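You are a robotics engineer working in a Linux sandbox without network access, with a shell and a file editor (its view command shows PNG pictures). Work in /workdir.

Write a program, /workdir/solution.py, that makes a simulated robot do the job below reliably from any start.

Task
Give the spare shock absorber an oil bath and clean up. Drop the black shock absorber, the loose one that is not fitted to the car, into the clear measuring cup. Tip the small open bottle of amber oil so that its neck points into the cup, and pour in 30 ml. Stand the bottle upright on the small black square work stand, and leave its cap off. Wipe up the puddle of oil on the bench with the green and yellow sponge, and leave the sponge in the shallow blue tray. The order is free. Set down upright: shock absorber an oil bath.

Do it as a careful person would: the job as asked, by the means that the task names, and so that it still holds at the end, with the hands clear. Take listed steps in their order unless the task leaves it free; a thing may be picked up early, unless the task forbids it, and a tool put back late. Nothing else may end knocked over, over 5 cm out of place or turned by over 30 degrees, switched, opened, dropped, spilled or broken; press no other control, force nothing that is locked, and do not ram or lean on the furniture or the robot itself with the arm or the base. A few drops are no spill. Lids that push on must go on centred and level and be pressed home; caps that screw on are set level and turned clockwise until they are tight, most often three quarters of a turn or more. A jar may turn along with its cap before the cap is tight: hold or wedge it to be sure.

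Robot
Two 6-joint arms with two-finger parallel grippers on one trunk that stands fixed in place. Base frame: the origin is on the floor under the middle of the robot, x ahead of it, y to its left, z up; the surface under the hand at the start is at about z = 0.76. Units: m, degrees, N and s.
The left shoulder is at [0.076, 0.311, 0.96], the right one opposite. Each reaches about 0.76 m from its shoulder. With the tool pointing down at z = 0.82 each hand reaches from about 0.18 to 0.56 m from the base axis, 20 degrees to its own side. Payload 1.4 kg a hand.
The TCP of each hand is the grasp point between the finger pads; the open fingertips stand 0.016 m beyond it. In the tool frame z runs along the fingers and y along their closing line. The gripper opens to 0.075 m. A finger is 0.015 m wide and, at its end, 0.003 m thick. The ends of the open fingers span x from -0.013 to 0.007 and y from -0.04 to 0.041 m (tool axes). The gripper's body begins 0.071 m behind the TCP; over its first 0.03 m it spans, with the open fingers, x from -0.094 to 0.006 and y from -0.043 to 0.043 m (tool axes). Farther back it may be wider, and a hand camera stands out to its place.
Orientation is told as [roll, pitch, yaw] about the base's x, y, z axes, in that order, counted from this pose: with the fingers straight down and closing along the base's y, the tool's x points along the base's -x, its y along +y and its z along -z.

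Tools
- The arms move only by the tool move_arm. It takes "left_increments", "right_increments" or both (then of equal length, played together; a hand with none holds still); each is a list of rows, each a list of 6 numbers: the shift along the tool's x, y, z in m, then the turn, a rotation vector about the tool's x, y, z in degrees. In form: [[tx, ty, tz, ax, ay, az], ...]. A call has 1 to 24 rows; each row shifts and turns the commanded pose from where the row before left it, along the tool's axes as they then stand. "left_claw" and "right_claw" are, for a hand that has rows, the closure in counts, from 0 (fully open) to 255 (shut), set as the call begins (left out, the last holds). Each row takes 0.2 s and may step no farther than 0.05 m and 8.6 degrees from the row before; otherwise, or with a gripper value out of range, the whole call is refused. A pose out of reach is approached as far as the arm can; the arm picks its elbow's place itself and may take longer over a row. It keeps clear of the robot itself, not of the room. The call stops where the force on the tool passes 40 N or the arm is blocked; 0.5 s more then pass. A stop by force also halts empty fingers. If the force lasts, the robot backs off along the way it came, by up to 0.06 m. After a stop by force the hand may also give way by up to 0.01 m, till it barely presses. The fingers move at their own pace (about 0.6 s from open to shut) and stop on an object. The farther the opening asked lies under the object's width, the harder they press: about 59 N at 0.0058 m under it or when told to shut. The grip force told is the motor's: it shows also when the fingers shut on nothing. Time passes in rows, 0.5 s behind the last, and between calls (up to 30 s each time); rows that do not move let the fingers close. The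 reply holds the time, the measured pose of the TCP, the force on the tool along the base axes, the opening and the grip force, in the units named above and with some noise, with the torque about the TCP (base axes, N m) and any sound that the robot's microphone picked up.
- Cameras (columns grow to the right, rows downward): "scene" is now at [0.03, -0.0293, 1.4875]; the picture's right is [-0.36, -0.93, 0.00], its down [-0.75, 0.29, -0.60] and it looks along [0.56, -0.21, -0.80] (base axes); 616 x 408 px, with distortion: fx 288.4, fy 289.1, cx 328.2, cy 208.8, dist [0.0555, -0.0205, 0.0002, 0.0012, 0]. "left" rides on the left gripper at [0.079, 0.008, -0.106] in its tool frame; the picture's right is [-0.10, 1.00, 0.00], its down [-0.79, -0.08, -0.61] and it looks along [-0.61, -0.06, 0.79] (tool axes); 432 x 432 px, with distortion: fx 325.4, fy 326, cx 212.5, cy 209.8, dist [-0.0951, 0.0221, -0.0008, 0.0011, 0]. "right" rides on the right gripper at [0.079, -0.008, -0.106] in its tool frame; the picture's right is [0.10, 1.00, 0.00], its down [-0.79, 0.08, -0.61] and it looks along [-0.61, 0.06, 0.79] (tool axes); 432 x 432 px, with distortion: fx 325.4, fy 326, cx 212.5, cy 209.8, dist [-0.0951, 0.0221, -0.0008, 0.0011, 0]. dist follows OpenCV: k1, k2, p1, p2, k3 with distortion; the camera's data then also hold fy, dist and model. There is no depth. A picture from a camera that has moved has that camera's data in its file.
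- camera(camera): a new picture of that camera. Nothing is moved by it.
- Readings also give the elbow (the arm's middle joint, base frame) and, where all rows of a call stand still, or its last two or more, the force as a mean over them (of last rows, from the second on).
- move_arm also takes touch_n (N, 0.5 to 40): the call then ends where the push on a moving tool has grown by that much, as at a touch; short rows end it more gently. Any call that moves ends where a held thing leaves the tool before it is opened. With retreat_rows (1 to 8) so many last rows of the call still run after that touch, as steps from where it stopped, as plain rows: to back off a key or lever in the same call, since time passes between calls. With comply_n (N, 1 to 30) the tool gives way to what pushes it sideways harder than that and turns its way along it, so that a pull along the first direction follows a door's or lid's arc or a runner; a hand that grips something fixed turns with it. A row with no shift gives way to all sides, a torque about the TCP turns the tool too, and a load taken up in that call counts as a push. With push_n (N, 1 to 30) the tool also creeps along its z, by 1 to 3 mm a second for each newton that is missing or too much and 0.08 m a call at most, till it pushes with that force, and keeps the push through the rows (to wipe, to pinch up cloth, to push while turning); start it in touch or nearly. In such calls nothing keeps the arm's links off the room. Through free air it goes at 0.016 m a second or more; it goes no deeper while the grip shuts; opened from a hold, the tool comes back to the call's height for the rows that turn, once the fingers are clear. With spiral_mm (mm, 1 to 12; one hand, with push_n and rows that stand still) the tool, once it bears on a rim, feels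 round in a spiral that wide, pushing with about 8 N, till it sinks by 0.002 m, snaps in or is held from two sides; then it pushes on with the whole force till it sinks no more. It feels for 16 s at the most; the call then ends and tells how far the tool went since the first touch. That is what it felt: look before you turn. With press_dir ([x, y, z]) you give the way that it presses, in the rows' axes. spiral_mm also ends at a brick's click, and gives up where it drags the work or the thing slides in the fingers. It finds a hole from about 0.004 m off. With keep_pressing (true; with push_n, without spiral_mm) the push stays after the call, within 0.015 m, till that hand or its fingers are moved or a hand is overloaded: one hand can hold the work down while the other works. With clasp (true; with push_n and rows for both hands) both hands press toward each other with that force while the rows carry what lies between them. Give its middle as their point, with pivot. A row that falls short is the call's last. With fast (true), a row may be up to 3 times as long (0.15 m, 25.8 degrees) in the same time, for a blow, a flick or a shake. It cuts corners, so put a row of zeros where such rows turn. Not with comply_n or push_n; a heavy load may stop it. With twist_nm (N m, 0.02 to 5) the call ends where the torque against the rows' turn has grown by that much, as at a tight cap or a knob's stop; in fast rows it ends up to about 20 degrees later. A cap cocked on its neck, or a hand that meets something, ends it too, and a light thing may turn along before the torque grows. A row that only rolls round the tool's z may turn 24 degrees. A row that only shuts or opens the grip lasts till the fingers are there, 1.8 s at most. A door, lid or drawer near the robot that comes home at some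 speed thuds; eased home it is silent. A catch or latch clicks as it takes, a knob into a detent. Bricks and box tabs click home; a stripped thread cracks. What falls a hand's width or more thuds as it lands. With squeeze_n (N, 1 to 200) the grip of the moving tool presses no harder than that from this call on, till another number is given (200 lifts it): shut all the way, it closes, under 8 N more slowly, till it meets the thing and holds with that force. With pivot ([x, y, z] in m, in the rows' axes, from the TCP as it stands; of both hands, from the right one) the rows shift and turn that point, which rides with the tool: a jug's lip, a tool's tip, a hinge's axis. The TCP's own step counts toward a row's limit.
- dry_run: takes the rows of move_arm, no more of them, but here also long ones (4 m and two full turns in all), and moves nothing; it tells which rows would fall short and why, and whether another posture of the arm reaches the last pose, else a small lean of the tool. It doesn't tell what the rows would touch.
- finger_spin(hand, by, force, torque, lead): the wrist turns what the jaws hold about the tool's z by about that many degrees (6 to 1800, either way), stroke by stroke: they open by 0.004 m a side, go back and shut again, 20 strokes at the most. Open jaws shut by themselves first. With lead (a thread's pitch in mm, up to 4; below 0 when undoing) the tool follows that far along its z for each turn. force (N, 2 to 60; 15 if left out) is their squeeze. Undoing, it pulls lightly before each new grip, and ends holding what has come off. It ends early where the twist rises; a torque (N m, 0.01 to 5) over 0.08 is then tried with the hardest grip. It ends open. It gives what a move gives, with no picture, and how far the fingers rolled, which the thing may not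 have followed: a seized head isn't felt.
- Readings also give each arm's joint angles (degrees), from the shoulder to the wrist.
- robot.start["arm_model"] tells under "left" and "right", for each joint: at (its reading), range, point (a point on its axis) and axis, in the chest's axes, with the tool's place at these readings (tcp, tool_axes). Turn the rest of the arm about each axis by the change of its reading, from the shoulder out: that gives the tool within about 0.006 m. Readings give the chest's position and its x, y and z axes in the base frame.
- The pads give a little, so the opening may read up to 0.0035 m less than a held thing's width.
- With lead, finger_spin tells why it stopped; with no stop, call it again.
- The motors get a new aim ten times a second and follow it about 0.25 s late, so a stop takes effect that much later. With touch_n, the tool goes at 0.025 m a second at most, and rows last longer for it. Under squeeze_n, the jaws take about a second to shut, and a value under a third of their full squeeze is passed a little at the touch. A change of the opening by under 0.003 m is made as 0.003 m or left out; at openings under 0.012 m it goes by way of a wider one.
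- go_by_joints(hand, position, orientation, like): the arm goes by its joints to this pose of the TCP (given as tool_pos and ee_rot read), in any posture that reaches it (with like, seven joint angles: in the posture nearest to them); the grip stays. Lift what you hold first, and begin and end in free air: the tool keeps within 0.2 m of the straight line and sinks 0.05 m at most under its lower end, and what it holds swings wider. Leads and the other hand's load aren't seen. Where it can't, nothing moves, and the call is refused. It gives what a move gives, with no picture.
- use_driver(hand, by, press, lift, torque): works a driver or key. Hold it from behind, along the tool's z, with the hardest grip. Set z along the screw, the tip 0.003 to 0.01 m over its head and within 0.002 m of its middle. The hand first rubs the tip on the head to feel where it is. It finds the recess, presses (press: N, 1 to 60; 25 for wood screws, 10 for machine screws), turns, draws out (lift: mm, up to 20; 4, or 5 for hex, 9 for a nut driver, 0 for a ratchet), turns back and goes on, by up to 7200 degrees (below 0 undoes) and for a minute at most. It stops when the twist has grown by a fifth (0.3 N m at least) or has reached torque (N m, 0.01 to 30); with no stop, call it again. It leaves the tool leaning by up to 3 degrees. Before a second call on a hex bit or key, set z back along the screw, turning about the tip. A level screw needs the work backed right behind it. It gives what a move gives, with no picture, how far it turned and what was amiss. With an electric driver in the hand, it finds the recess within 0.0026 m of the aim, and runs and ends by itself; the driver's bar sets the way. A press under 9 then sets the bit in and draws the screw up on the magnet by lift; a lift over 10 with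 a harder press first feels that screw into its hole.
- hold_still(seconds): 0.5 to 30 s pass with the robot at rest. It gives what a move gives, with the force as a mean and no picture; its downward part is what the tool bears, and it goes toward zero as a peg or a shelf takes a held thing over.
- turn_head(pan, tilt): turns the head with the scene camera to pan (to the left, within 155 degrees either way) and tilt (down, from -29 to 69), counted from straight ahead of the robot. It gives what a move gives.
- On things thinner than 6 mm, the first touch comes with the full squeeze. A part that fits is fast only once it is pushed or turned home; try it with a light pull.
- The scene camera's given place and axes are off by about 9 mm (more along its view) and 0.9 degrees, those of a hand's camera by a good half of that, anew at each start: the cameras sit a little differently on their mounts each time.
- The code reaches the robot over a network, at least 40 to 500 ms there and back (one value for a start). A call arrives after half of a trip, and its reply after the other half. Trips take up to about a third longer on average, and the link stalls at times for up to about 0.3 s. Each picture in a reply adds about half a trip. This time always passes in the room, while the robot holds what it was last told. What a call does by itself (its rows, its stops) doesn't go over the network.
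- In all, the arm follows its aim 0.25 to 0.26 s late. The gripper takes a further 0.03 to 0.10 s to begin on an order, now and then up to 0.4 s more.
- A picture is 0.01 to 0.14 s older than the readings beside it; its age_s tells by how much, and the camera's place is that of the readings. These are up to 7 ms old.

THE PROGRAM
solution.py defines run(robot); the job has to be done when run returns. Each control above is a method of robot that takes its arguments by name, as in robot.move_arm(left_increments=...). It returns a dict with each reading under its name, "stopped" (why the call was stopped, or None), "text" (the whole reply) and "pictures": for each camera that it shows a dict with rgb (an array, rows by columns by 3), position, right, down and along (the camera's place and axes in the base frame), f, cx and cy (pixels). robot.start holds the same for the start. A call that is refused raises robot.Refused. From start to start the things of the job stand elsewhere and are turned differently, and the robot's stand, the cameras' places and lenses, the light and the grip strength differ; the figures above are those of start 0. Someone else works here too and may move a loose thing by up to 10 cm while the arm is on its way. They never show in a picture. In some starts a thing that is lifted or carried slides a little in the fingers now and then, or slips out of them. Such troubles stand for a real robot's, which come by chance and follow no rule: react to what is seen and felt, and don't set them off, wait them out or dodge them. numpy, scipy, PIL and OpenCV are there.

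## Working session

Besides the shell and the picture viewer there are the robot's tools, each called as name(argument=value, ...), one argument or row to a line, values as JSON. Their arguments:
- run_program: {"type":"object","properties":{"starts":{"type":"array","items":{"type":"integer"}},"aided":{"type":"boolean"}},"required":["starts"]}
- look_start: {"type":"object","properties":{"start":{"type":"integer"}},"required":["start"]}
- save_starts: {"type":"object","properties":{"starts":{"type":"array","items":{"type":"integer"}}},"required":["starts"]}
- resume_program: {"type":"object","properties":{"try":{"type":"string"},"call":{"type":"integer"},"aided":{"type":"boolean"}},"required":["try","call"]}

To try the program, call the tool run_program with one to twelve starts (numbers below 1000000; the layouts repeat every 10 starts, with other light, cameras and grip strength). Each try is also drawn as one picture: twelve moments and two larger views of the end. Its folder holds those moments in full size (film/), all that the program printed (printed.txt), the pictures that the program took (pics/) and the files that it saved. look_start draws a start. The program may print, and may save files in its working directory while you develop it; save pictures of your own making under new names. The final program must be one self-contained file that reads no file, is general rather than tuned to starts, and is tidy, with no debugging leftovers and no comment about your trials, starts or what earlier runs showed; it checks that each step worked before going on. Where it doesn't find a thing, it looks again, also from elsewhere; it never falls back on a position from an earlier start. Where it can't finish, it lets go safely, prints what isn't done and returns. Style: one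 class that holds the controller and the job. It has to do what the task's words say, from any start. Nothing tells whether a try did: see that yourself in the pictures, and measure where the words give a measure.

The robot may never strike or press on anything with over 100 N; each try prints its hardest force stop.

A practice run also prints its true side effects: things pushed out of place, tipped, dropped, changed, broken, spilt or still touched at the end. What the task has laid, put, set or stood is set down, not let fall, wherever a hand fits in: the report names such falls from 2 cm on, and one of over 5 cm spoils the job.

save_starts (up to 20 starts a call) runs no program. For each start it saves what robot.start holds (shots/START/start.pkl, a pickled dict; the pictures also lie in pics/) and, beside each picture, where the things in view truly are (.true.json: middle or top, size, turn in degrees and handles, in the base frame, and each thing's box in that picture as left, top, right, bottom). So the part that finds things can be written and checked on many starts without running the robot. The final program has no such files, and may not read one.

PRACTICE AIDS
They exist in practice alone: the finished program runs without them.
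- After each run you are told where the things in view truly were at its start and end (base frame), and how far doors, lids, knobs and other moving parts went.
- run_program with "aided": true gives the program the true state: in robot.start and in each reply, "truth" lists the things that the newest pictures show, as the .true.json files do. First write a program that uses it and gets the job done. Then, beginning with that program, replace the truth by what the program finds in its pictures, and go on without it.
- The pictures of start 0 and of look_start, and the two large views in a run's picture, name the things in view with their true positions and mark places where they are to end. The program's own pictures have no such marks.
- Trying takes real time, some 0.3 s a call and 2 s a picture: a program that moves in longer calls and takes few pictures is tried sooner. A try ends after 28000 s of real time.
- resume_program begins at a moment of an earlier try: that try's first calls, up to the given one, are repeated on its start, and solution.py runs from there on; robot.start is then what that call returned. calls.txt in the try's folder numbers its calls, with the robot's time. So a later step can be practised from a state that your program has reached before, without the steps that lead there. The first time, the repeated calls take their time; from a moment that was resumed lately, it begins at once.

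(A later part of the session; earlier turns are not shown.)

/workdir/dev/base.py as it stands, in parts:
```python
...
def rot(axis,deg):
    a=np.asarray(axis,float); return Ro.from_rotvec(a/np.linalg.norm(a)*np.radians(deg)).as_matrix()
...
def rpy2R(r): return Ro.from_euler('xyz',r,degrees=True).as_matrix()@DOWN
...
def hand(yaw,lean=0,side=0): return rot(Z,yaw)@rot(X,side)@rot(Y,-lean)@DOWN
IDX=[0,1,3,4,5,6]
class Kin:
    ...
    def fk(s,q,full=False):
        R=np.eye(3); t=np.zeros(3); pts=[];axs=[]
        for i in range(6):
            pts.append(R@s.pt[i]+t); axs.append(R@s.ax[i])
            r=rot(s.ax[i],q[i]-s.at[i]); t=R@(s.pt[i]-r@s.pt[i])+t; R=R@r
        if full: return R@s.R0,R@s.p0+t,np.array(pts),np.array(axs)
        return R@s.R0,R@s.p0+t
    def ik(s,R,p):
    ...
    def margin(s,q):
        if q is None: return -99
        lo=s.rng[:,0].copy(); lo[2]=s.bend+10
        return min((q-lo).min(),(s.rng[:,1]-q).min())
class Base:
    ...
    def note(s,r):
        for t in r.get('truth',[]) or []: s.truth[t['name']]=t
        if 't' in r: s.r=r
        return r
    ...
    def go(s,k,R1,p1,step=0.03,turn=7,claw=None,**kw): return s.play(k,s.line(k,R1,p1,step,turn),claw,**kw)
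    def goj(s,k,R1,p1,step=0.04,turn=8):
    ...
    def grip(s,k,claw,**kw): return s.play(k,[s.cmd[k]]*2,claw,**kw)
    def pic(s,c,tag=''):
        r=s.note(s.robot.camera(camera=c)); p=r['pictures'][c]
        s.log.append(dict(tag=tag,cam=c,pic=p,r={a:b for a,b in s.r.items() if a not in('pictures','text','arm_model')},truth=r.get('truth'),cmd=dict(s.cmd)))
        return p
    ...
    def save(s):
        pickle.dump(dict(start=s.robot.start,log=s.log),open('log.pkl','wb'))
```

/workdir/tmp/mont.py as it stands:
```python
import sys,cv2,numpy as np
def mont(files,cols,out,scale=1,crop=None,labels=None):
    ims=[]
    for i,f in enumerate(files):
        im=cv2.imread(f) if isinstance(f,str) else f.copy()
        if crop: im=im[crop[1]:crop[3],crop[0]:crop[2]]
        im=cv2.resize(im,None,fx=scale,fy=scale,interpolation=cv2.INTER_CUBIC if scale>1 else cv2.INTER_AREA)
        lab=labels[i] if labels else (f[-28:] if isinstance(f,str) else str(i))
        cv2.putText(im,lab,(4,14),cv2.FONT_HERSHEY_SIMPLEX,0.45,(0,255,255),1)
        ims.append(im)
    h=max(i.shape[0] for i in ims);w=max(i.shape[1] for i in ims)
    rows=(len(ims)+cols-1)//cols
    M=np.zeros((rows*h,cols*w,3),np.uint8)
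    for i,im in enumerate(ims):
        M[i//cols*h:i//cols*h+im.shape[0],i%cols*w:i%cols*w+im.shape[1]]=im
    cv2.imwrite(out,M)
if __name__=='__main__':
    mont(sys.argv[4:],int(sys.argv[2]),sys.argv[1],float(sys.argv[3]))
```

run_program(
  starts=[0],
  aided=true,
)

```text
start 0: the program ran to its end; ended at 224 s after 90 calls; force stops 0; side effects: sponge is still touched; sponge was laid on the spill, not wiped over it; picture: runs/003_start0/film.png
truly, at the start (base frame, m): shock absorber middle [0.368, 0.114, 0.768], turned 28.0 degrees; measuring cup middle [0.504, 0.145, 0.79], turned 62.0 degrees; shock oil bottle middle [0.584, -0.058, 0.814], turned -125.0 degrees; car work stand top [0.62, 0.1, 0.81], turned 180.0 degrees; sponge middle [0.422, -0.133, 0.776]; parts tray middle [0.564, -0.188, 0.77], turned 76.0 degrees; battery pack middle [0.655, -0.17, 0.771], turned -94.0 degrees; electric motor middle [0.755, -0.32, 0.787], turned -90.0 degrees; battery pack middle [0.725, -0.16, 0.771], turned -87.0 degrees; electric motor middle [0.755, -0.38, 0.787], turned -90.0 degrees; oil bottle cap middle [0.66, -0.02, 0.768], turned -90.0 degrees; charger mode dial middle [0.831, -0.235, 0.81], turned to 0.0 degrees (shut 0.0, open 120.0); soldering iron middle [0.75, -0.538, 0.794], turned -90.0 degrees
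truly, at the end (base frame, m): shock absorber middle [0.368, 0.114, 0.768], turned 28.0 degrees; measuring cup middle [0.504, 0.145, 0.79], turned 62.0 degrees; shock oil bottle middle [0.584, -0.058, 0.814], turned -125.0 degrees; car work stand top [0.62, 0.1, 0.81], turned 180.0 degrees; sponge middle [0.371, -0.185, 0.96]; parts tray middle [0.564, -0.188, 0.77], turned 76.0 degrees; battery pack middle [0.655, -0.17, 0.771], turned -94.0 degrees; oil bottle cap middle [0.66, -0.02, 0.768], turned -90.0 degrees; battery pack middle [0.725, -0.16, 0.771], turned -87.0 degrees; car work stand middle [0.62, 0.1, 0.785], turned -90.0 degrees
truly, parts that move: charger mode dial turns from 0 (shut) to 120 (open) degrees: 0 at the start, 0 to 0 on the way, 0 at the end; front left car wheel turns from 0 (shut) to 360 (open) degrees: -0 at the start, -0 to -0 on the way, -0 at the end; motor shaft turns from 0 (shut) to 360 (open) degrees: -0 at the start, -0 to -0 on the way, -0 at the end; front suspension arm turns from 0 (shut) to 6 (open) degrees: -0 at the start, -0 to -0 on the way, -0 at the end; front suspension arm turns from 0 (shut) to 6 (open) degrees: -0 at the start, -0 to -0 on the way, -0 at the end; front suspension arm turns from 0 (shut) to 6 (open) degrees: -0 at the start, -0 to -0 on the way, -0 at the end; right steering hub turns from -18 (shut) to 18 (open) degrees: -0 at the start, -0 to -0 on the way, -0 at the end; front right car wheel turns from 0 (shut) to 360 (open) degrees: -0 at the start, -0 to -0 on the way, -0 at the end
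 [0.443, 0.145, 0.985] 0.0354
45 [ 15.3  40.6  49.2  58.9 106.3  60.3] [ 0.5884 -0.1659  1.0013] [0.597, -0.167, 0.991] 0.0354
46 [ 25.2   9.8 111.    2.9  62.8  19.8] [ 0.4401 -0.0224  0.9927] [0.443, -0.009, 0.991] 0.0354
47 [  5.2  -5.8 139.2  -7.9  81.2 -97.9] [ 0.4753 -0.2795  0.9605] [0.485, -0.273, 0.96] 0.0354
48 [ 47.9  14.3  95.   33.2 103.4 -13.3] [ 0.3937 -0.0024  0.9804] [0.399, 0.009, 0.969] 0.0354
49 [ -4.   -3.4 131.1  -3.8  51.1 -59.9] [ 0.4756 -0.2539  0.9761] [0.483, -0.244, 0.978] 0.0354
50 [ 13.2   9.4 123.4  -4.9  77.1  96.1] [ 0.4948 -0.1167  0.9627] [0.502, -0.11, 0.961] 0.0354
51 [ 18.7  -7.7 132.2   3.6 103.8  60.7] [ 0.4393 -0.1744  0.9647] [0.45, -0.172, 0.962] 0.0354
52 [ -0.3  14.7 108.1   1.8  58.6  23.5] [ 0.5335 -0.2017  0.9824] [0.541, -0.192, 0.982] 0.0354
53 [10.5 47.3 40.1 69.6 78.7 -4.9] [ 0.5548 -0.1783  0.9743] [0.561, -0.173, 0.96] 0.0354
54 [ 41.2   2.3 109.6  30.2  99.1   8.5] [ 0.3689 -0.0563  0.973 ] [0.375, -0.045, 0.962] 0.0354
55 [ 41.5   2.4 118.6  17.  133.8  47.9] [ 0.4163 -0.107   0.9686] [0.428, -0.107, 0.963] 0.0354
56 [ 51.9  56.   41.3  36.1 114.9 -64.8] [0.531  0.1284 0.979 ] [0.541, 0.137, 0.968] 0.0354
57 [ 38.2  38.5  72.3  17.9  89.6 -37.9] [0.5483 0.0509 0.9582] [0.555, 0.064, 0.951] 0.0354
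58 [ 48.4  -1.9 120.7  23.3 106.2 -51.3] [ 0.3655 -0.0756  0.9646] [0.372, -0.065, 0.953] 0.0354
59 [ 42.2  30.9  86.3  12.7 111.8  75.9] [0.5058 0.0738 0.9632] [0.514, 0.082, 0.957] 0.0354
60 [ 11.5  20.4  91.7  16.6  79.9 -21.6] [ 0.5707 -0.183   0.9891] [0.581, -0.175, 0.985] 0.0354
61 [-11.2  39.9  73.6  25.5  41.7  27.5] [ 0.5967 -0.2662  0.9663] [0.602, -0.256, 0.964] 0.0354
62 [ 26.7  51.   35.5  65.5  86.3 -45.1] [ 0.5624 -0.0702  0.9728] [0.568, -0.062, 0.958] 0.0352
63 [36.  48.  52.8 33.8 88.7 35.3] [0.5394 0.0838 0.9562] [0.547, 0.094, 0.946] 0.0352
64 [ 15.9  -4.9 106.1  65.7  80.7 -73. ] [ 0.3454 -0.2343  0.9928] [0.348, -0.225, 0.977] 0.0352
65 [33.  30.4 83.6 18.7 95.5 56.1] [0.5215 0.0244 0.9602] [0.53, 0.032, 0.953] 0.0352
66 [ -1.8 -11.9 118.5  53.7  83.1  72. ] [ 0.3454 -0.2476  0.9812] [0.351, -0.245, 0.969] 0.0352
67 [ 29.1  25.4  79.8  73.3 122.7   7.3] [ 0.4049 -0.2053  0.9743] [0.408, -0.21, 0.955] 0.0352
68 [ 26.  -11.5 131.5  17.6 104.4  82.1] [ 0.3931 -0.1363  0.9625] [0.402, -0.132, 0.956] 0.0352
69 [15.  37.7 63.4 33.2 90.3  1.4] [ 0.615  -0.1509  0.9812] [0.626, -0.146, 0.974] 0.0352
70 [ 18.5   1.2 104.6  54.4  80.6 -32.3] [ 0.3667 -0.1934  0.9747] [0.371, -0.185, 0.96] 0.0352
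```

```bash
cd /workdir; ls runs/003_start0/pics/*.png; python3 tmp/mont.py tmp/a.png 3 1.2 $(ls runs/003_start0/pics/*right.png | tail -5) $(ls runs/003_start0/pics/*scene.png | tail -1)
cat > tmp/e3.py <<'E'
exec(open('dev/base.py').read())
import sys
D=pickle.load(open(sys.argv[1]+'/log.pkl','rb'))
K=Kin(D['start'],'right')
L=[l for l in D['log'] if l['tag'] in('pose','ref')]
q=np.array([np.array(l['r']['right_joint angles'])[IDX] for l in L])
Rs=np.array([rpy2R(l['r']['right_ee_rot']) for l in L]); ps=np.array([l['r']['right_tool_pos'] for l in L])
C=np.array([[t for t in l['truth'] if t['name']=='sponge'][0]['corners'] for l in L])
print('fk-read',np.abs(np.array([K.fk(a)[1] for a in q])-ps).max(0))
loc=np.einsum('nij,nki->nkj',Rs,C-ps[:,None])
print(loc.mean(0)*1000,loc.std(0)*1000)
def res(x,ret=False):
    out=[]
    for a,c in zip(q,C):
        R,p,pts,axs=K.fk(a,True)
        # gravity lever of forearm/gripper about each joint
        com=[ (pts[1]+pts[2])/2,(pts[2]+pts[3])/2,pts[3],p+R@[-0.044,0,-0.12]]
        m=[1.2,0.9,0.7,0.9]; first=[0,0,1,2,3,3]
        tau=np.array([sum(m[j]*np.cross(com[j]-pts[i],[0,0,-9.81])@axs[i] for j in range(first[i],4)) for i in range(6)])
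        dq=x[12:18]+x[18:24]*tau*MODE[0]+x[24:30]*np.tanh(tau/0.05)*MODE[1]
        R,p=K.fk(a+dq)
        out.append(x[:12].reshape(4,3)@R.T+p-c)
    out=np.array(out)*1000
    return out if ret else np.r_[out.ravel(),x[12:]*0.05]
for MODE in [(0,0),(1,0),(0,1),(1,1)]:
    f=least_squares(res,np.r_[loc.mean(0).ravel(),np.zeros(18)])
    e=res(f.x,True); print(MODE,'rms',e.std(),'centre',e.mean(1).std(0),'\n',f.x[12:].reshape(3,6))
E
python3 tmp/e3.py runs/003_start0
```

```text
runs/003_start0/pics/000_left.png
runs/003_start0/pics/000_right.png
runs/003_start0/pics/000_scene.png
runs/003_start0/pics/004_scene.png
runs/003_start0/pics/008_right.png
runs/003_start0/pics/013_right.png
runs/003_start0/pics/017_right.png
runs/003_start0/pics/018_scene.png
runs/003_start0/pics/020_right.png
runs/003_start0/pics/117_right.png
fk-read [0.0007 0.0009 0.0009]
[[-28.2497   1.5673  28.8237]
 [ -0.3762  24.5864  18.4941]
 [ 28.434    3.6097  -2.5328]
 [ -0.0146 -17.9326   9.3282]] [[28.3924 30.9863  5.4943]
 [45.9226 22.8462 12.7681]
 [33.9161 28.4038  8.5094]
 [39.7984 20.0204 14.012 ]]
(0, 0) rms 26.901363185892414 centre [1.9614 2.4974 3.7154] 
 [[ 0.1275 -0.9152  2.0707 -3.1835 -0.9955  0.0221]
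 [ 0.      0.      0.      0.      0.      0.    ]
 [ 0.      0.      0.      0.      0.      0.    ]]
(1, 0) rms 26.8271683557744 centre [2.2163 2.8492 3.2369] 
 [[  0.4006  -6.0767   4.4543  -4.6358  -0.1671  -0.8183]
 [  0.       0.3113  -0.0424   1.1508   8.348  244.2395]
 [  0.       0.       0.       0.       0.       0.    ]]
(0, 1) rms 25.952763864379676 centre [3.9811 4.8141 5.2451] 
 [[  -0.2583   -0.6788    0.6302   -3.0998   -1.6393    1.4004]
 [   0.        0.        0.       -0.       -0.       -0.    ]
 [  -0.       -0.6788    0.6302    0.5862    0.0624 2311.9013]]
(1, 1) rms 25.82765015353642 centre [4.41   4.8159 4.4185] 
 [[  -0.0094   -3.315     1.7927   -6.287    -0.8898   -0.2816]
 [   0.        0.3369    0.2935   -0.4746    1.3518  118.8264]
 [  -0.       -3.3487    0.5499    2.2286    0.6397 2376.4533]]
```

View /workdir/tmp/a.png

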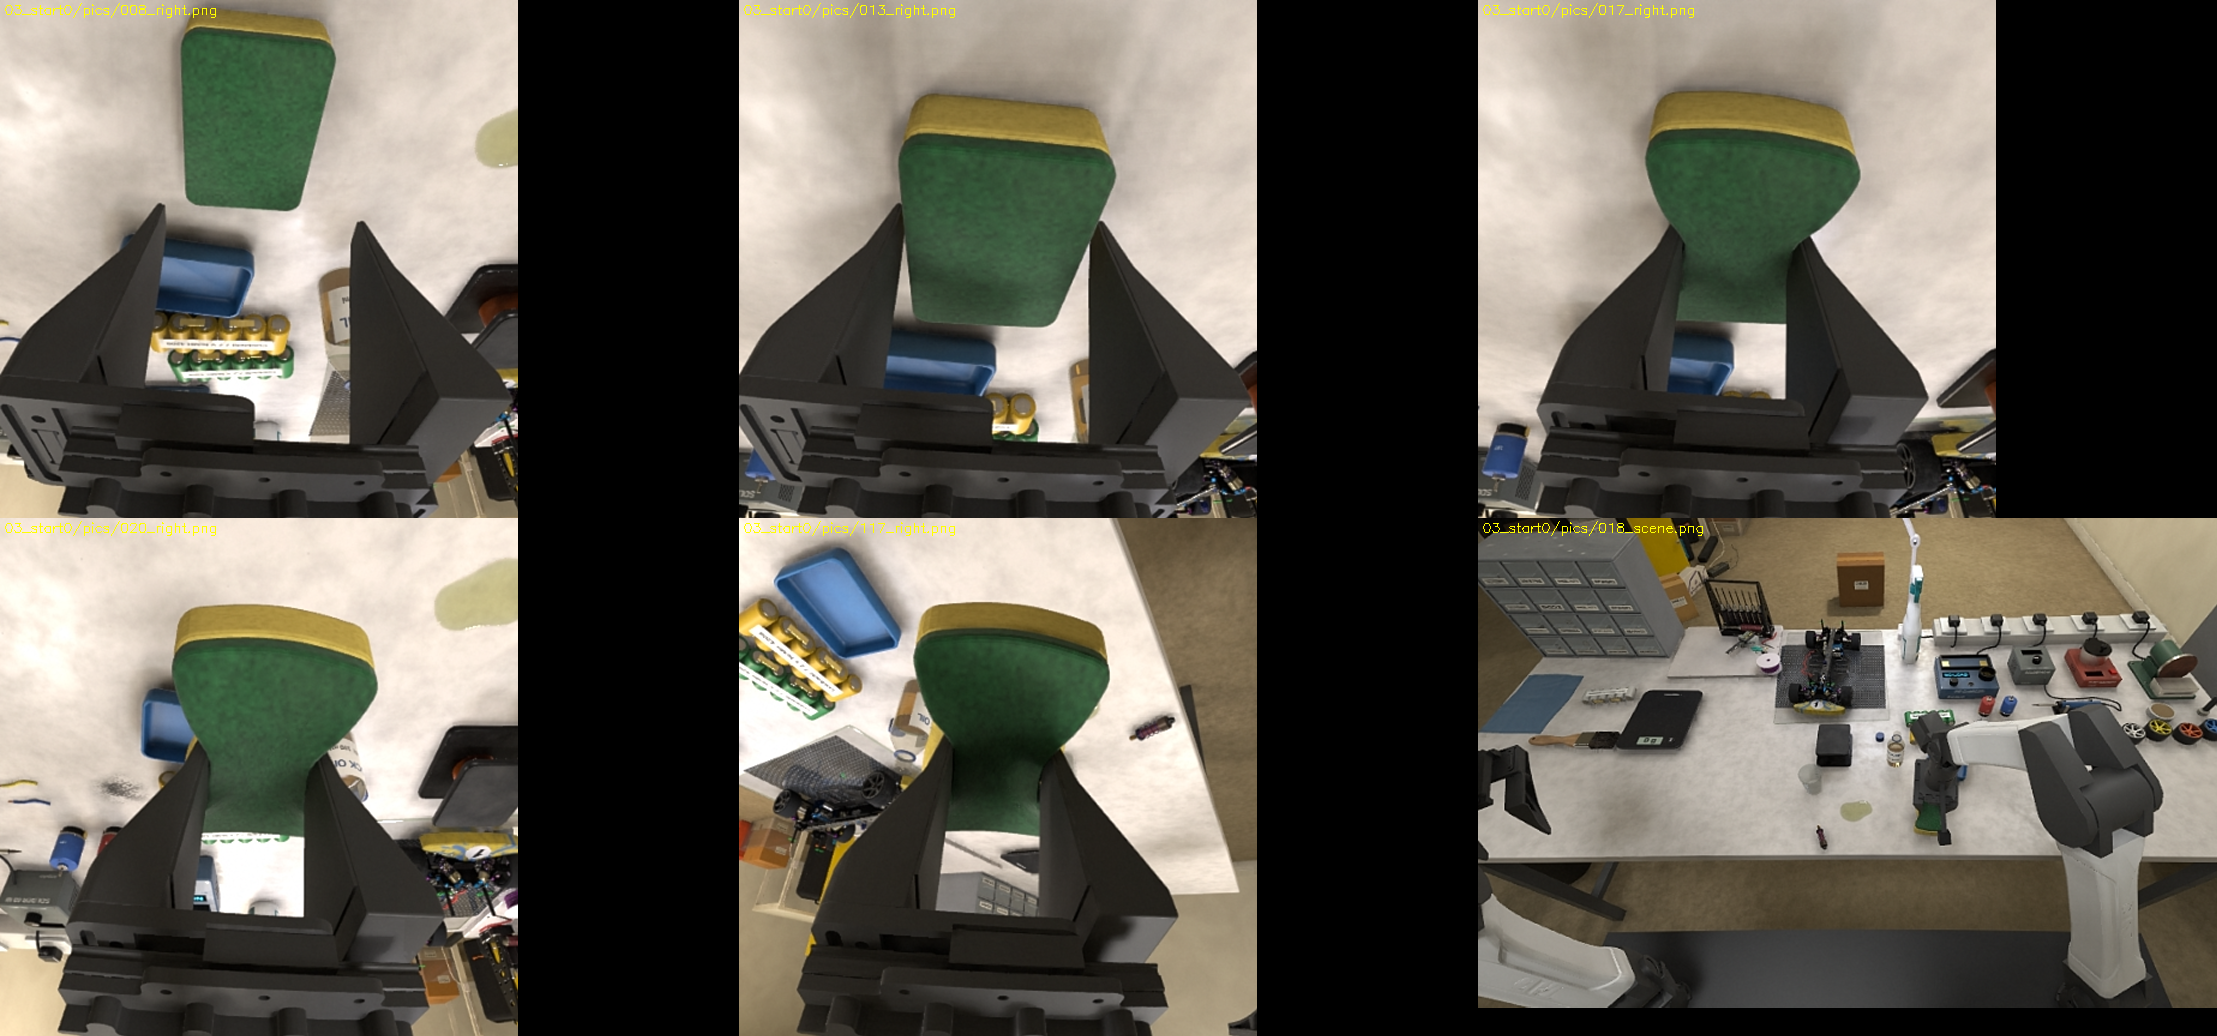

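```bash
cd /workdir; cat > tmp/e3.py <<'E'
exec(open('dev/base.py').read())
import sys
D=pickle.load(open(sys.argv[1]+'/log.pkl','rb'))
K=Kin(D['start'],'right')
L=[l for l in D['log'] if l['tag'] in('pose','ref')]
q=np.array([np.array(l['r']['right_joint angles'])[IDX] for l in L])
Rs=np.array([rpy2R(l['r']['right_ee_rot']) for l in L]); ps=np.array([l['r']['right_tool_pos'] for l in L])
C=np.array([[t for t in l['truth'] if t['name']=='sponge'][0]['centre'] for l in L])
print('raw',(C-ps).mean(0)*1000,(C-ps).std(0)*1000)
qc=np.array([K.ik(*l['cmd']['right']) for l in L])
dirn=np.sign(np.diff(q,axis=0,prepend=q[:1]))
print('cmd-read mean',(qc-q).mean(0),'with dir',((qc-q)*dirn).mean(0),'rest',((qc-q)-dirn*((qc-q)*dirn).mean(0)).std(0))
def res(x,ret=False):
    out=[]
    for a,c,dr,p1 in zip(q,C,dirn,ps):
        R,p0,pts,axs=K.fk(a,True)
        com=[ (pts[1]+pts[2])/2,(pts[2]+pts[3])/2,pts[3],p0+R@[-0.044,0,-0.12]]
        m=[1.2,0.9,0.7,0.9]; first=[0,0,1,2,3,3]
        tau=np.array([sum(m[j]*np.cross(com[j]-pts[i],[0,0,-9.81])@axs[i] for j in range(first[i],4)) for i in range(6)])
        dq=x[3:9]+x[9:15]*tau*MODE[0]+x[15:21]*np.tanh(tau/0.05)*MODE[1]+x[21:27]*dr*MODE[2]
        R,p=K.fk(a+dq)
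        out.append(x[:3]@R.T+p-c+p1-p0)
    out=np.array(out)*1000
    return out if ret else np.r_[out.ravel(),x[3:]*0.2]
for MODE in [(0,0,0),(1,0,0),(0,1,0),(0,0,1),(1,1,0),(1,1,1)]:
    f=least_squares(res,np.zeros(27))
    e=res(f.x,True); print(MODE,'rms',e.std(0),f.x[:3]*1000,'\n',f.x[3:].reshape(4,6)[[0]+[i+1 for i in range(3) if MODE[i]]].round(2))
E
python3 tmp/e3.py runs/003_start0
```

```text
raw [ 5.7676  6.6704 -8.5676] [3.1578 4.673  4.6119]
cmd-read mean [ 0.143  -0.0327 -0.0836 -0.1239  0.0909 -0.0708] with dir [0.1438 0.6008 0.4868 0.3515 0.3496 0.2876] rest [0.1363 0.3184 0.5025 0.3494 0.2257 0.1815]
(0, 0, 0) rms [1.2309 2.1413 2.1323] [-0.1955 -0.1522 12.8929] 
 [[-0.16 -0.25  0.52 -1.05 -1.93  0.  ]]
(1, 0, 0) rms [1.2585 2.2125 1.3664] [-0.1828  0.0137 14.1389] 
 [[-0.06 -1.79  1.63 -1.34 -1.58  0.  ]
 [-0.    0.11 -0.05 -0.69  1.56 -0.02]]
(0, 1, 0) rms [1.2176 2.1206 2.1421] [-0.3294 -0.1357 13.2034] 
 [[-0.16 -0.15  0.26 -0.42 -1.92  0.  ]
 [ 0.   -0.15  0.26 -0.58  0.15 -1.61]]
(0, 0, 1) rms [1.3065 2.0767 2.0265] [-0.3535 -0.2151 12.9397] 
 [[-0.15 -0.37  0.76 -1.26 -1.93 -0.  ]
 [ 0.06  0.02 -0.05  0.09  0.09  0.42]]
(1, 1, 0) rms [1.2594 2.2095 1.3424] [-0.2503  0.001  14.2716] 
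 [[-0.07 -0.92  0.85 -1.68 -1.62  0.  ]
 [ 0.    0.11 -0.06 -0.67  0.22 -0.01]
 [-0.   -0.92  0.85  0.34  0.25 -0.34]]
(1, 1, 1) rms [1.2655 2.0978 1.3377] [-0.5173  0.0465 14.6603] 
 [[-0.06 -1.02  1.01 -1.9  -1.6   0.  ]
 [ 0.    0.12 -0.09 -0.65  1.06 -0.  ]
 [ 0.   -1.02  1.01  0.59  0.19 -0.09]
 [ 0.05 -0.07 -0.07 -0.03  0.1   0.77]]
```

```bash
cd /workdir; cat > tmp/e3b.py <<'E'
exec(open('dev/base.py').read())
import sys
D=pickle.load(open(sys.argv[1]+'/log.pkl','rb'))
K=Kin(D['start'],'right')
L=[l for l in D['log'] if l['tag'] in('pose','ref')]
q=np.array([np.array(l['r']['right_joint angles'])[IDX] for l in L])
Rs=np.array([rpy2R(l['r']['right_ee_rot']) for l in L]); ps=np.array([l['r']['right_tool_pos'] for l in L])
C=np.array([[t for t in l['truth'] if t['name']=='sponge'][0]['centre'] for l in L])
dirn=np.sign(np.diff(q,axis=0,prepend=q[:1]))
J=[];T=[]
for a in q:
    R,p0,pts,axs=K.fk(a,True)
    com=[ (pts[1]+pts[2])/2,(pts[2]+pts[3])/2,pts[3],p0+R@[-0.03,0,-0.12]]
    m=[1.2,0.9,0.7,0.9]; first=[0,0,1,2,3,3]
    T.append([sum(m[j]*np.cross(com[j]-pts[i],[0,0,-9.81])@axs[i] for j in range(first[i],4)) for i in range(6)])
    J.append(np.cross(axs,p0+R@[0,0,0.013]-pts).T*np.pi/180*1000)
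J=np.array(J);T=np.array(T)
y=((C-ps)*1000).ravel()
F={}
for i in range(3): F['tool%d'%i]=Rs[:,:,i]; F['base%d'%i]=np.tile(np.eye(3)[i],(len(q),1)); F['brot%d'%i]=np.cross(np.eye(3)[i],ps-[0.06,-0.3,0.92])*17.45
for i in range(6):
    F['off%d'%i]=J[:,:,i]
    for n,v in dict(tau=T[:,i],sg=np.tanh(T[:,i]/0.05),dr=dirn[:,i],lin=(q[:,i]-q[:,i].mean())/57.3,s2=np.sin(2*np.radians(q[:,i])),c2=np.cos(2*np.radians(q[:,i])),s1=np.sin(np.radians(q[:,i])),c1=np.cos(np.radians(q[:,i]))).items(): F[n+str(i)]=J[:,:,i]*v[:,None]
sel=['tool0','tool1','tool2']
def fit(sel):
    A=np.array([F[n].ravel() for n in sel]).T; x=np.linalg.lstsq(A,y,rcond=None)[0]; return x,(y-A@x).reshape(-1,3)
for it in range(12):
    b=min((n for n in F if n not in sel),key=lambda n:fit(sel+[n])[1].std()); sel.append(b); x,e=fit(sel); print(b,e.std(0))
print(dict(zip(sel,x.round(2))))
E
python3 tmp/e3b.py runs/003_start0 | sed 's/np.float64//g'
```

```text
off4 [1.2816 2.47   2.5917]
c20 [1.1795 1.578  2.4864]
c21 [1.1521 1.3346 2.0821]
brot1 [1.2335 1.2957 1.8315]
base2 [1.2056 1.2799 1.6149]
off3 [1.0894 1.2704 1.5072]
base0 [1.0105 1.0279 1.2832]
s12 [0.9442 1.0392 1.0758]
dr0 [0.8728 0.9609 1.068 ]
lin1 [0.8594 0.9407 0.987 ]
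off0 [0.8384 0.8299 0.9872]
tau3 [0.8524 0.7779 0.9786]
{'tool0': (-0.1), 'tool1': (-0.02), 'tool2': (17.22), 'off4': (-1.54), 'c20': (-0.34), 'c21': (-0.1), 'brot1': (-0.79), 'base2': (-2.98), 'off3': (-1.84), 'base0': (-5.99), 's12': (0.36), 'dr0': (-0.07), 'lin1': (0.52), 'off0': (-0.22), 'tau3': (0.39)}
```

```bash
cd /workdir; cat > dev/x2.py <<'E'
def lookat(s,k,cam,tgt,up=0,roll=0):
    # tool pose that puts the camera at cam with tgt 'up' degrees above the picture's middle
    d=np.array(tgt,float)-cam; yaw=np.degrees(np.arctan2(d[1],d[0])); dip=np.degrees(np.arctan2(-d[2],np.hypot(*d[:2])))
    R=hand(yaw,90-dip+up-37.6)
    return R,np.array(cam)-R@[0.079,0.008 if k=='left' else -0.008,-0.106]
def run(robot):
    s=Base(robot)
    s.note(robot.turn_head(pan=0,tilt=55))
    # right gripper shown to the left camera
    Rl,pl=lookat(s,'left',np.array([0.38,0.22,1.05]),[0.40,-0.15,1.02],up=12); print(s.kin['left'].ik(Rl,pl))
    s.goj('right',hand(0,0),[0.40,-0.15,0.93]); s.goj('left',hand(-60,30),[0.36,0.2,1.0]); 
    Rl,pl=hand(-85,55),np.array([0.40,0.08,0.98]); print(s.kin['left'].ik(Rl,pl)); s.goj('left',Rl,pl); s.pic('left','g1')
    s.grip('right',105); s.pic('left','g1b'); s.pic('right','half')
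    s.goj('right',hand(-90,0),[0.40,-0.17,0.93]); s.pic('left','g2'); s.grip('right',0); s.pic('left','g2b')
    s.goj('right',hand(90,0),[0.40,-0.17,0.93]); s.pic('left','g3'); s.grip('right',255); s.pic('left','g3b'); s.pic('right','shut'); s.grip('right',0)
    s.goj('right',hand(0,0),[0.3,-0.42,1.0]); s.pic('scene')
    b=np.array(s.truth['shock oil bottle']['centre']); c=np.array(s.truth['measuring cup']['centre'])
    R=hand(-5,55); 
    for back in(0.10,0.05):
        p=np.r_[c[:2],0.85]-rot(Z,-5)@X*back; s.goj('left',R,p+[0,0,0.05]); s.go('left',R,p); s.pic('left','cup')
    s.go('left',R,p+[0,0,0.1]); s.goj('left',hand(30,0),[0.25,0.5,1.03])
    R=hand(15,55)
    for back in(0.10,0.05):
        p=np.r_[b[:2],0.85]-rot(Z,15)@X*back; s.goj('right',R,p+[0,0,0.05]); s.go('right',R,p); s.pic('right','bottle')
    s.save()
E
cat dev/base.py dev/x2.py > solution.py
```

```text
(no output)
```

run_program(
  starts=[0],
  aided=true,
)

```text
start 0: the program ran to its end; ended at 46 s after 34 calls; force stops 0; side effects: sponge was laid on the spill, not wiped over it; picture: runs/004_start0/film.png
truly, at the start (base frame, m): shock absorber middle [0.368, 0.114, 0.768], turned 28.0 degrees; measuring cup middle [0.504, 0.145, 0.79], turned 62.0 degrees; shock oil bottle middle [0.584, -0.058, 0.814], turned -125.0 degrees; car work stand top [0.62, 0.1, 0.81], turned 180.0 degrees; sponge middle [0.422, -0.133, 0.776]; parts tray middle [0.564, -0.188, 0.77], turned 76.0 degrees; battery pack middle [0.655, -0.17, 0.771], turned -94.0 degrees; electric motor middle [0.755, -0.32, 0.787], turned -90.0 degrees; battery pack middle [0.725, -0.16, 0.771], turned -87.0 degrees; electric motor middle [0.755, -0.38, 0.787], turned -90.0 degrees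; oil bottle cap middle [0.66, -0.02, 0.768], turned -90.0 degrees; charger mode dial middle [0.831, -0.235, 0.81], turned to 0.0 degrees (shut 0.0, open 120.0); soldering iron middle [0.75, -0.538, 0.794], turned -90.0 degrees
truly, at the end (base frame, m): shock absorber middle [0.368, 0.114, 0.768], turned 28.0 degrees; measuring cup middle [0.504, 0.145, 0.79], turned 62.0 degrees; shock oil bottle middle [0.584, -0.058, 0.814], turned -125.0 degrees; car work stand top [0.62, 0.1, 0.81], turned 180.0 degrees; sponge middle [0.422, -0.133, 0.776]; parts tray middle [0.564, -0.188, 0.77], turned 76.0 degrees; oil bottle cap middle [0.66, -0.02, 0.768], turned -90.0 degrees; battery pack middle [0.655, -0.17, 0.771], turned -94.0 degrees; car work stand middle [0.62, 0.1, 0.785], turned -90.0 degrees; battery pack middle [0.725, -0.16, 0.771], turned -87.0 degrees; front left car wheel middle [0.794, 0.074, 0.793], turned to -0.0 degrees (shut 0.0, open 360.0); front suspension arm middle [0.795, 0.109, 0.782], turned to -0.0 degrees (shut 0.0, open 6.0); electric motor middle [0.755, -0.32, 0.787], turned -90.0 degrees; charger mode dial middle [0.831, -0.235, 0.81], turned to 0.0 degrees (shut 0.0, open 120.0); front suspension arm middle [0.801, 0.188, 0.782], turned to -0.0 degrees (shut 0.0, open 6.0); electric motor middle [0.755, -0.38, 0.787], turned -90.0 degrees
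truly, parts that move: charger mode dial turns from 0 (shut) to 120 (open) degrees: 0 at the start, 0 to 0 on the way, 0 at the end; front left car wheel turns from 0 (shut) to 360 (open) degrees: -0 at the start, -0 to -0 on the way, -0 at the end; front suspension arm turns from 0 (shut) to 6 (open) degrees: -0 at the start, -0 to -0 on the way, -0 at the end; motor shaft turns from 0 (shut) to 360 (open) degrees: -0 at the start, -0 to -0 on the way, -0 at the end; front suspension arm turns from 0 (shut) to 6 (open) degrees: -0 at the start, -0 to -0 on the way, -0 at the end; front suspension arm turns from 0 (shut) to 6 (open) degrees: -0 at the start, -0 to -0 on the way, -0 at the end; front right car wheel turns from 0 (shut) to 360 (open) degrees: -0 at the start, -0 to -0 on the way, -0 at the end; right steering hub turns from -18 (shut) to 18 (open) degrees: -0 at the start, -0 to -0 on the way, -0 at the end
[ 16.0863   3.9741  93.5248  53.0849  35.3077 -55.3581]
[ 18.3122   9.4587 104.5253  36.542   41.2119 -53.0829]
```

```bash
cd /workdir; cat > tmp/show.py <<'E'
import sys,pickle,cv2,numpy as np
sys.path.insert(0,'tmp')
from mont import mont
# usage: show.py run cols scale flip tags...
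D=pickle.load(open(sys.argv[1]+'/log.pkl','rb'))
tags=sys.argv[5:]
L=[l for l in D['log'] if l['cam'] and (not tags or l['tag'] in tags)]
ims=[l['pic']['rgb'][:,:,::-1] for l in L]
if sys.argv[4]=='1': ims=[i[::-1,::-1] if l['cam']!='scene' else i for i,l in zip(ims,L)]
mont([np.ascontiguousarray(i) for i in ims],int(sys.argv[2]),'tmp/a.png',float(sys.argv[3]),labels=[f"{l['tag']} {l['cam']} {l['r']['t']}" for l in L])
E
python3 tmp/show.py runs/004_start0 4 1.1 1 g1 g1b g2 g2b g3 g3b half shut cup bottle
```

```text
(no output)
```

View /workdir/tmp/a.png

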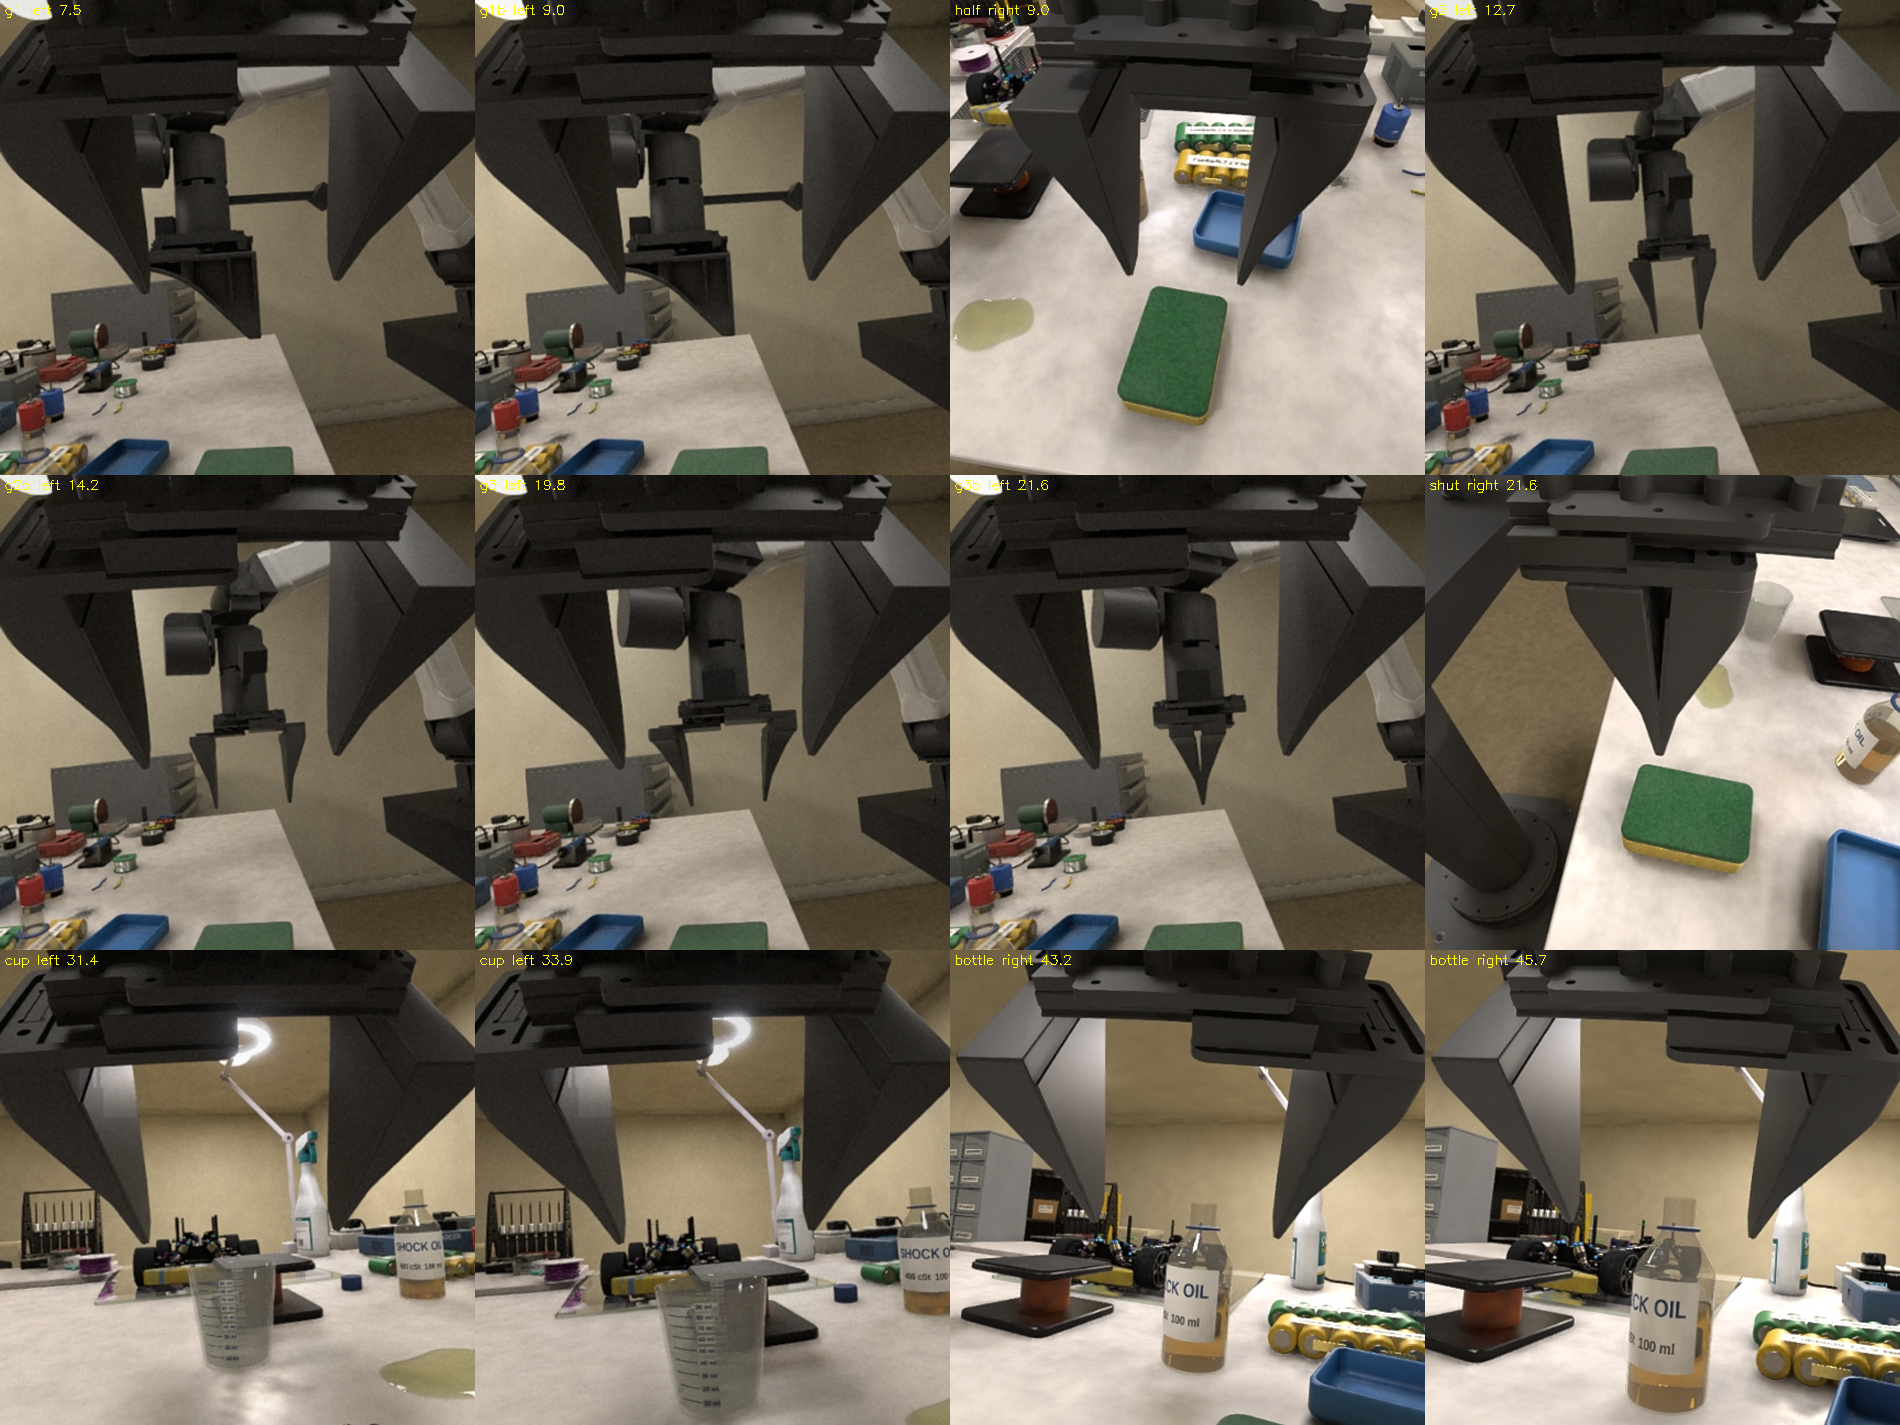

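```bash
cd /workdir; python3 - <<'E'
import sys,pickle,cv2,numpy as np
sys.path.insert(0,'tmp')
from mont import mont
D=pickle.load(open('runs/004_start0/log.pkl','rb'))
L={}
for l in D['log']: L[l['tag']]=np.ascontiguousarray(l['pic']['rgb'][::-1,::-1,::-1])
g=lambda im:(255*(im/255.)**0.6).astype(np.uint8)
r=lambda im,s:cv2.resize(im,None,fx=s,fy=s,interpolation=cv2.INTER_CUBIC)
mont([r(g(L['g1'][90:320,120:320]),3),r(L['cup'][270:432,145:285],4.2),r(L['bottle'][210:432,140:300],3.2)],3,'tmp/a.png',1)
E
```

```text
(no output)
```

View /workdir/tmp/a.png

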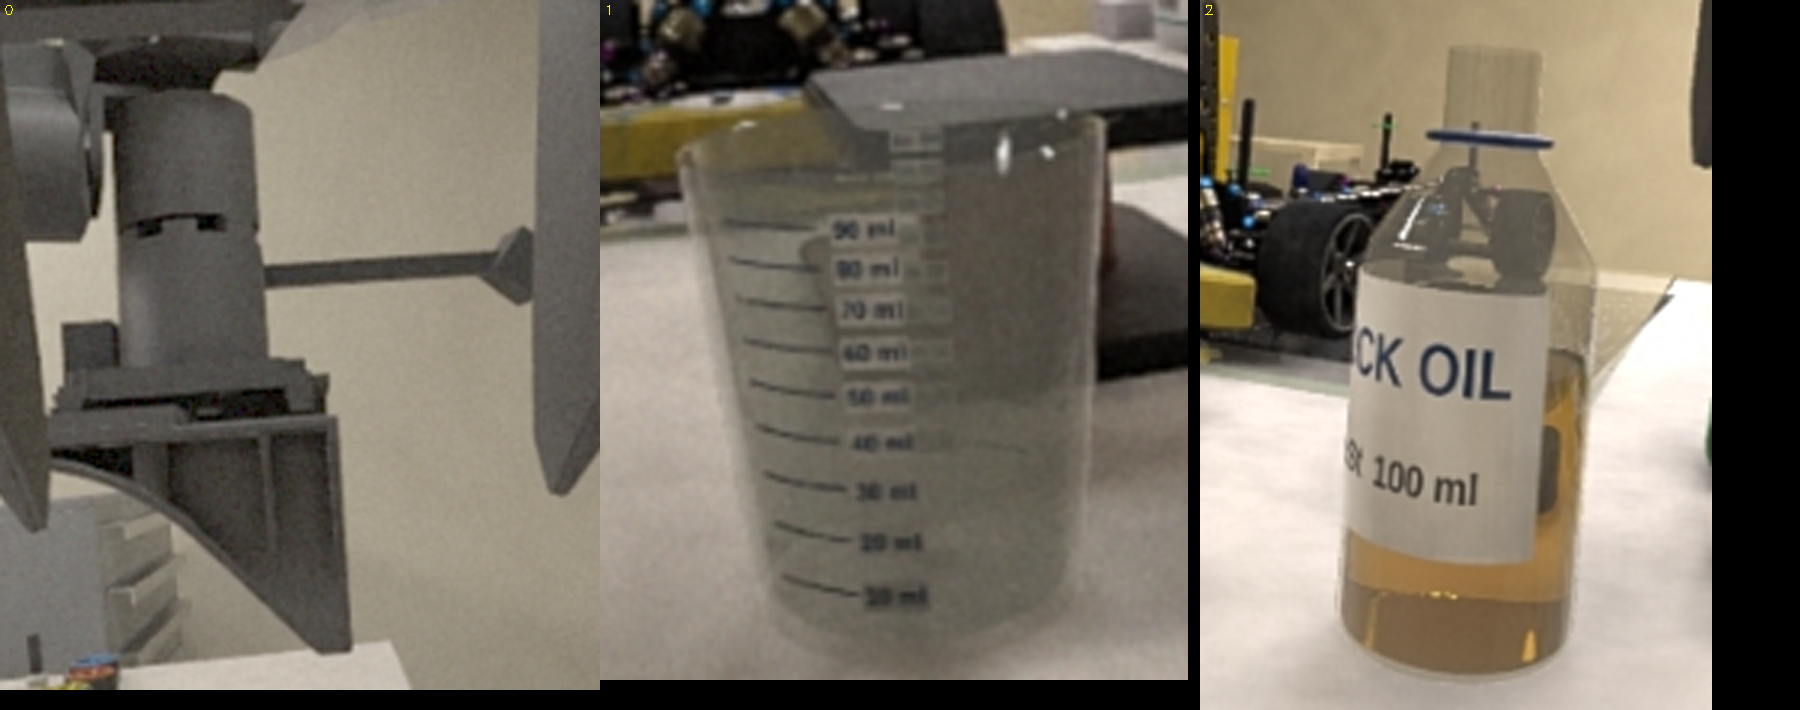

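```bash
cd /workdir; cat > tmp/e4.py <<'E'
exec(open('dev/base.py').read())
import json
def things(s):
    T={}
    for c in ['scene','left','right']:
        for t in json.load(open(f'shots/{s}/pics/000_{c}.true.json'))['things']: T.setdefault(t['name'],t)
    return T
d=pickle.load(open('shots/0/start.pkl','rb'))
def pourpose(theta,beta,az,tau,lip,h=0.055):
    RB=rot(Z,az)@rot(Y,tau)@rot(Z,-beta)
    o=lip-RB@(rot(Z,beta)@[0.0085,0,0.108])
    return RB@hand(0,90-theta),o+RB@[0,0,h]
if __name__=='__main__':
  for st in range(10):
    T=things(st); c=np.array(T['measuring cup']['centre']); 
    for k in['left','right']:
        K=Kin(d,k); out=[]
        for beta in(-110,-90,-70,70,90,110):
            best=(-99,0)
            for az in range(-180,180,10):
                m=min(K.margin(K.ik(*pourpose(28,beta,az,tau,np.r_[c[:2],0.845]))) for tau in(50,70,90,110))
                best=max(best,(round(m),az))
            out.append((beta,best))
        print(st,k,out)
E
python3 tmp/e4.py
```

```text
0 left [(-110, (-43, -110)), (-90, (-23, -90)), (-70, (19, -90)), (70, (19, 50)), (90, (-23, 140)), (110, (-43, 120))]
0 right [(-110, (3, -110)), (-90, (16, -120)), (-70, (19, -20)), (70, (19, 110)), (90, (16, -150)), (110, (3, -160))]
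1 left [(-110, (-60, -110)), (-90, (-40, -90)), (-70, (14, -90)), (70, (13, 50)), (90, (-40, 140)), (110, (-60, 120))]
1 right [(-110, (-4, -100)), (-90, (14, -120)), (-70, (15, -10)), (70, (17, 120)), (90, (13, -140)), (110, (0, -150))]
2 left [(-110, (-37, -90)), (-90, (-16, -80)), (-70, (17, -70)), (70, (16, 70)), (90, (-16, 150)), (110, (-37, 140))]
2 right [(-110, (-99, 170)), (-90, (-99, 170)), (-70, (-99, 170)), (70, (-99, 170)), (90, (-99, 170)), (110, (-99, 170))]
3 left [(-110, (-49, -100)), (-90, (-28, -90)), (-70, (18, -80)), (70, (19, 60)), (90, (-28, 140)), (110, (-49, 130))]
3 right [(-110, (12, -60)), (-90, (18, -100)), (-70, (10, -30)), (70, (10, 130)), (90, (18, -160)), (110, (12, 170))]
4 left [(-110, (-25, -100)), (-90, (-5, -90)), (-70, (15, -80)), (70, (19, 50)), (90, (-5, 140)), (110, (-25, 120))]
4 right [(-110, (6, -70)), (-90, (16, -110)), (-70, (10, -40)), (70, (10, 120)), (90, (15, -170)), (110, (5, 150))]
5 left [(-110, (-24, -80)), (-90, (-4, -70)), (-70, (16, -70)), (70, (18, 70)), (90, (-4, 160)), (110, (-24, 140))]
5 right [(-110, (-99, 170)), (-90, (-99, 170)), (-70, (-99, 170)), (70, (-99, 170)), (90, (-99, 170)), (110, (-99, 170))]
6 left [(-110, (-30, -100)), (-90, (-10, -90)), (-70, (16, -80)), (70, (16, 50)), (90, (-10, 140)), (110, (-30, 120))]
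6 right [(-110, (-3, -70)), (-90, (16, -100)), (-70, (9, -40)), (70, (8, 130)), (90, (15, -170)), (110, (-6, 150))]
7 left [(-110, (-47, -110)), (-90, (-27, -90)), (-70, (18, -90)), (70, (17, 50)), (90, (-27, 140)), (110, (-47, 120))]
7 right [(-110, (-2, -100)), (-90, (16, -120)), (-70, (18, -20)), (70, (17, 110)), (90, (16, -150)), (110, (1, -160))]
8 left [(-110, (-51, -90)), (-90, (-30, -80)), (-70, (17, -80)), (70, (15, 70)), (90, (-30, 150)), (110, (-51, 130))]
8 right [(-110, (-99, 170)), (-90, (15, -90)), (-70, (7, -40)), (70, (7, 140)), (90, (15, -170)), (110, (-99, 170))]
9 left [(-110, (-38, -100)), (-90, (-17, -90)), (-70, (15, -80)), (70, (15, 60)), (90, (-17, 140)), (110, (-38, 120))]
9 right [(-110, (11, -80)), (-90, (17, -100)), (-70, (12, -30)), (70, (12, 120)), (90, (17, -170)), (110, (11, 170))]
```

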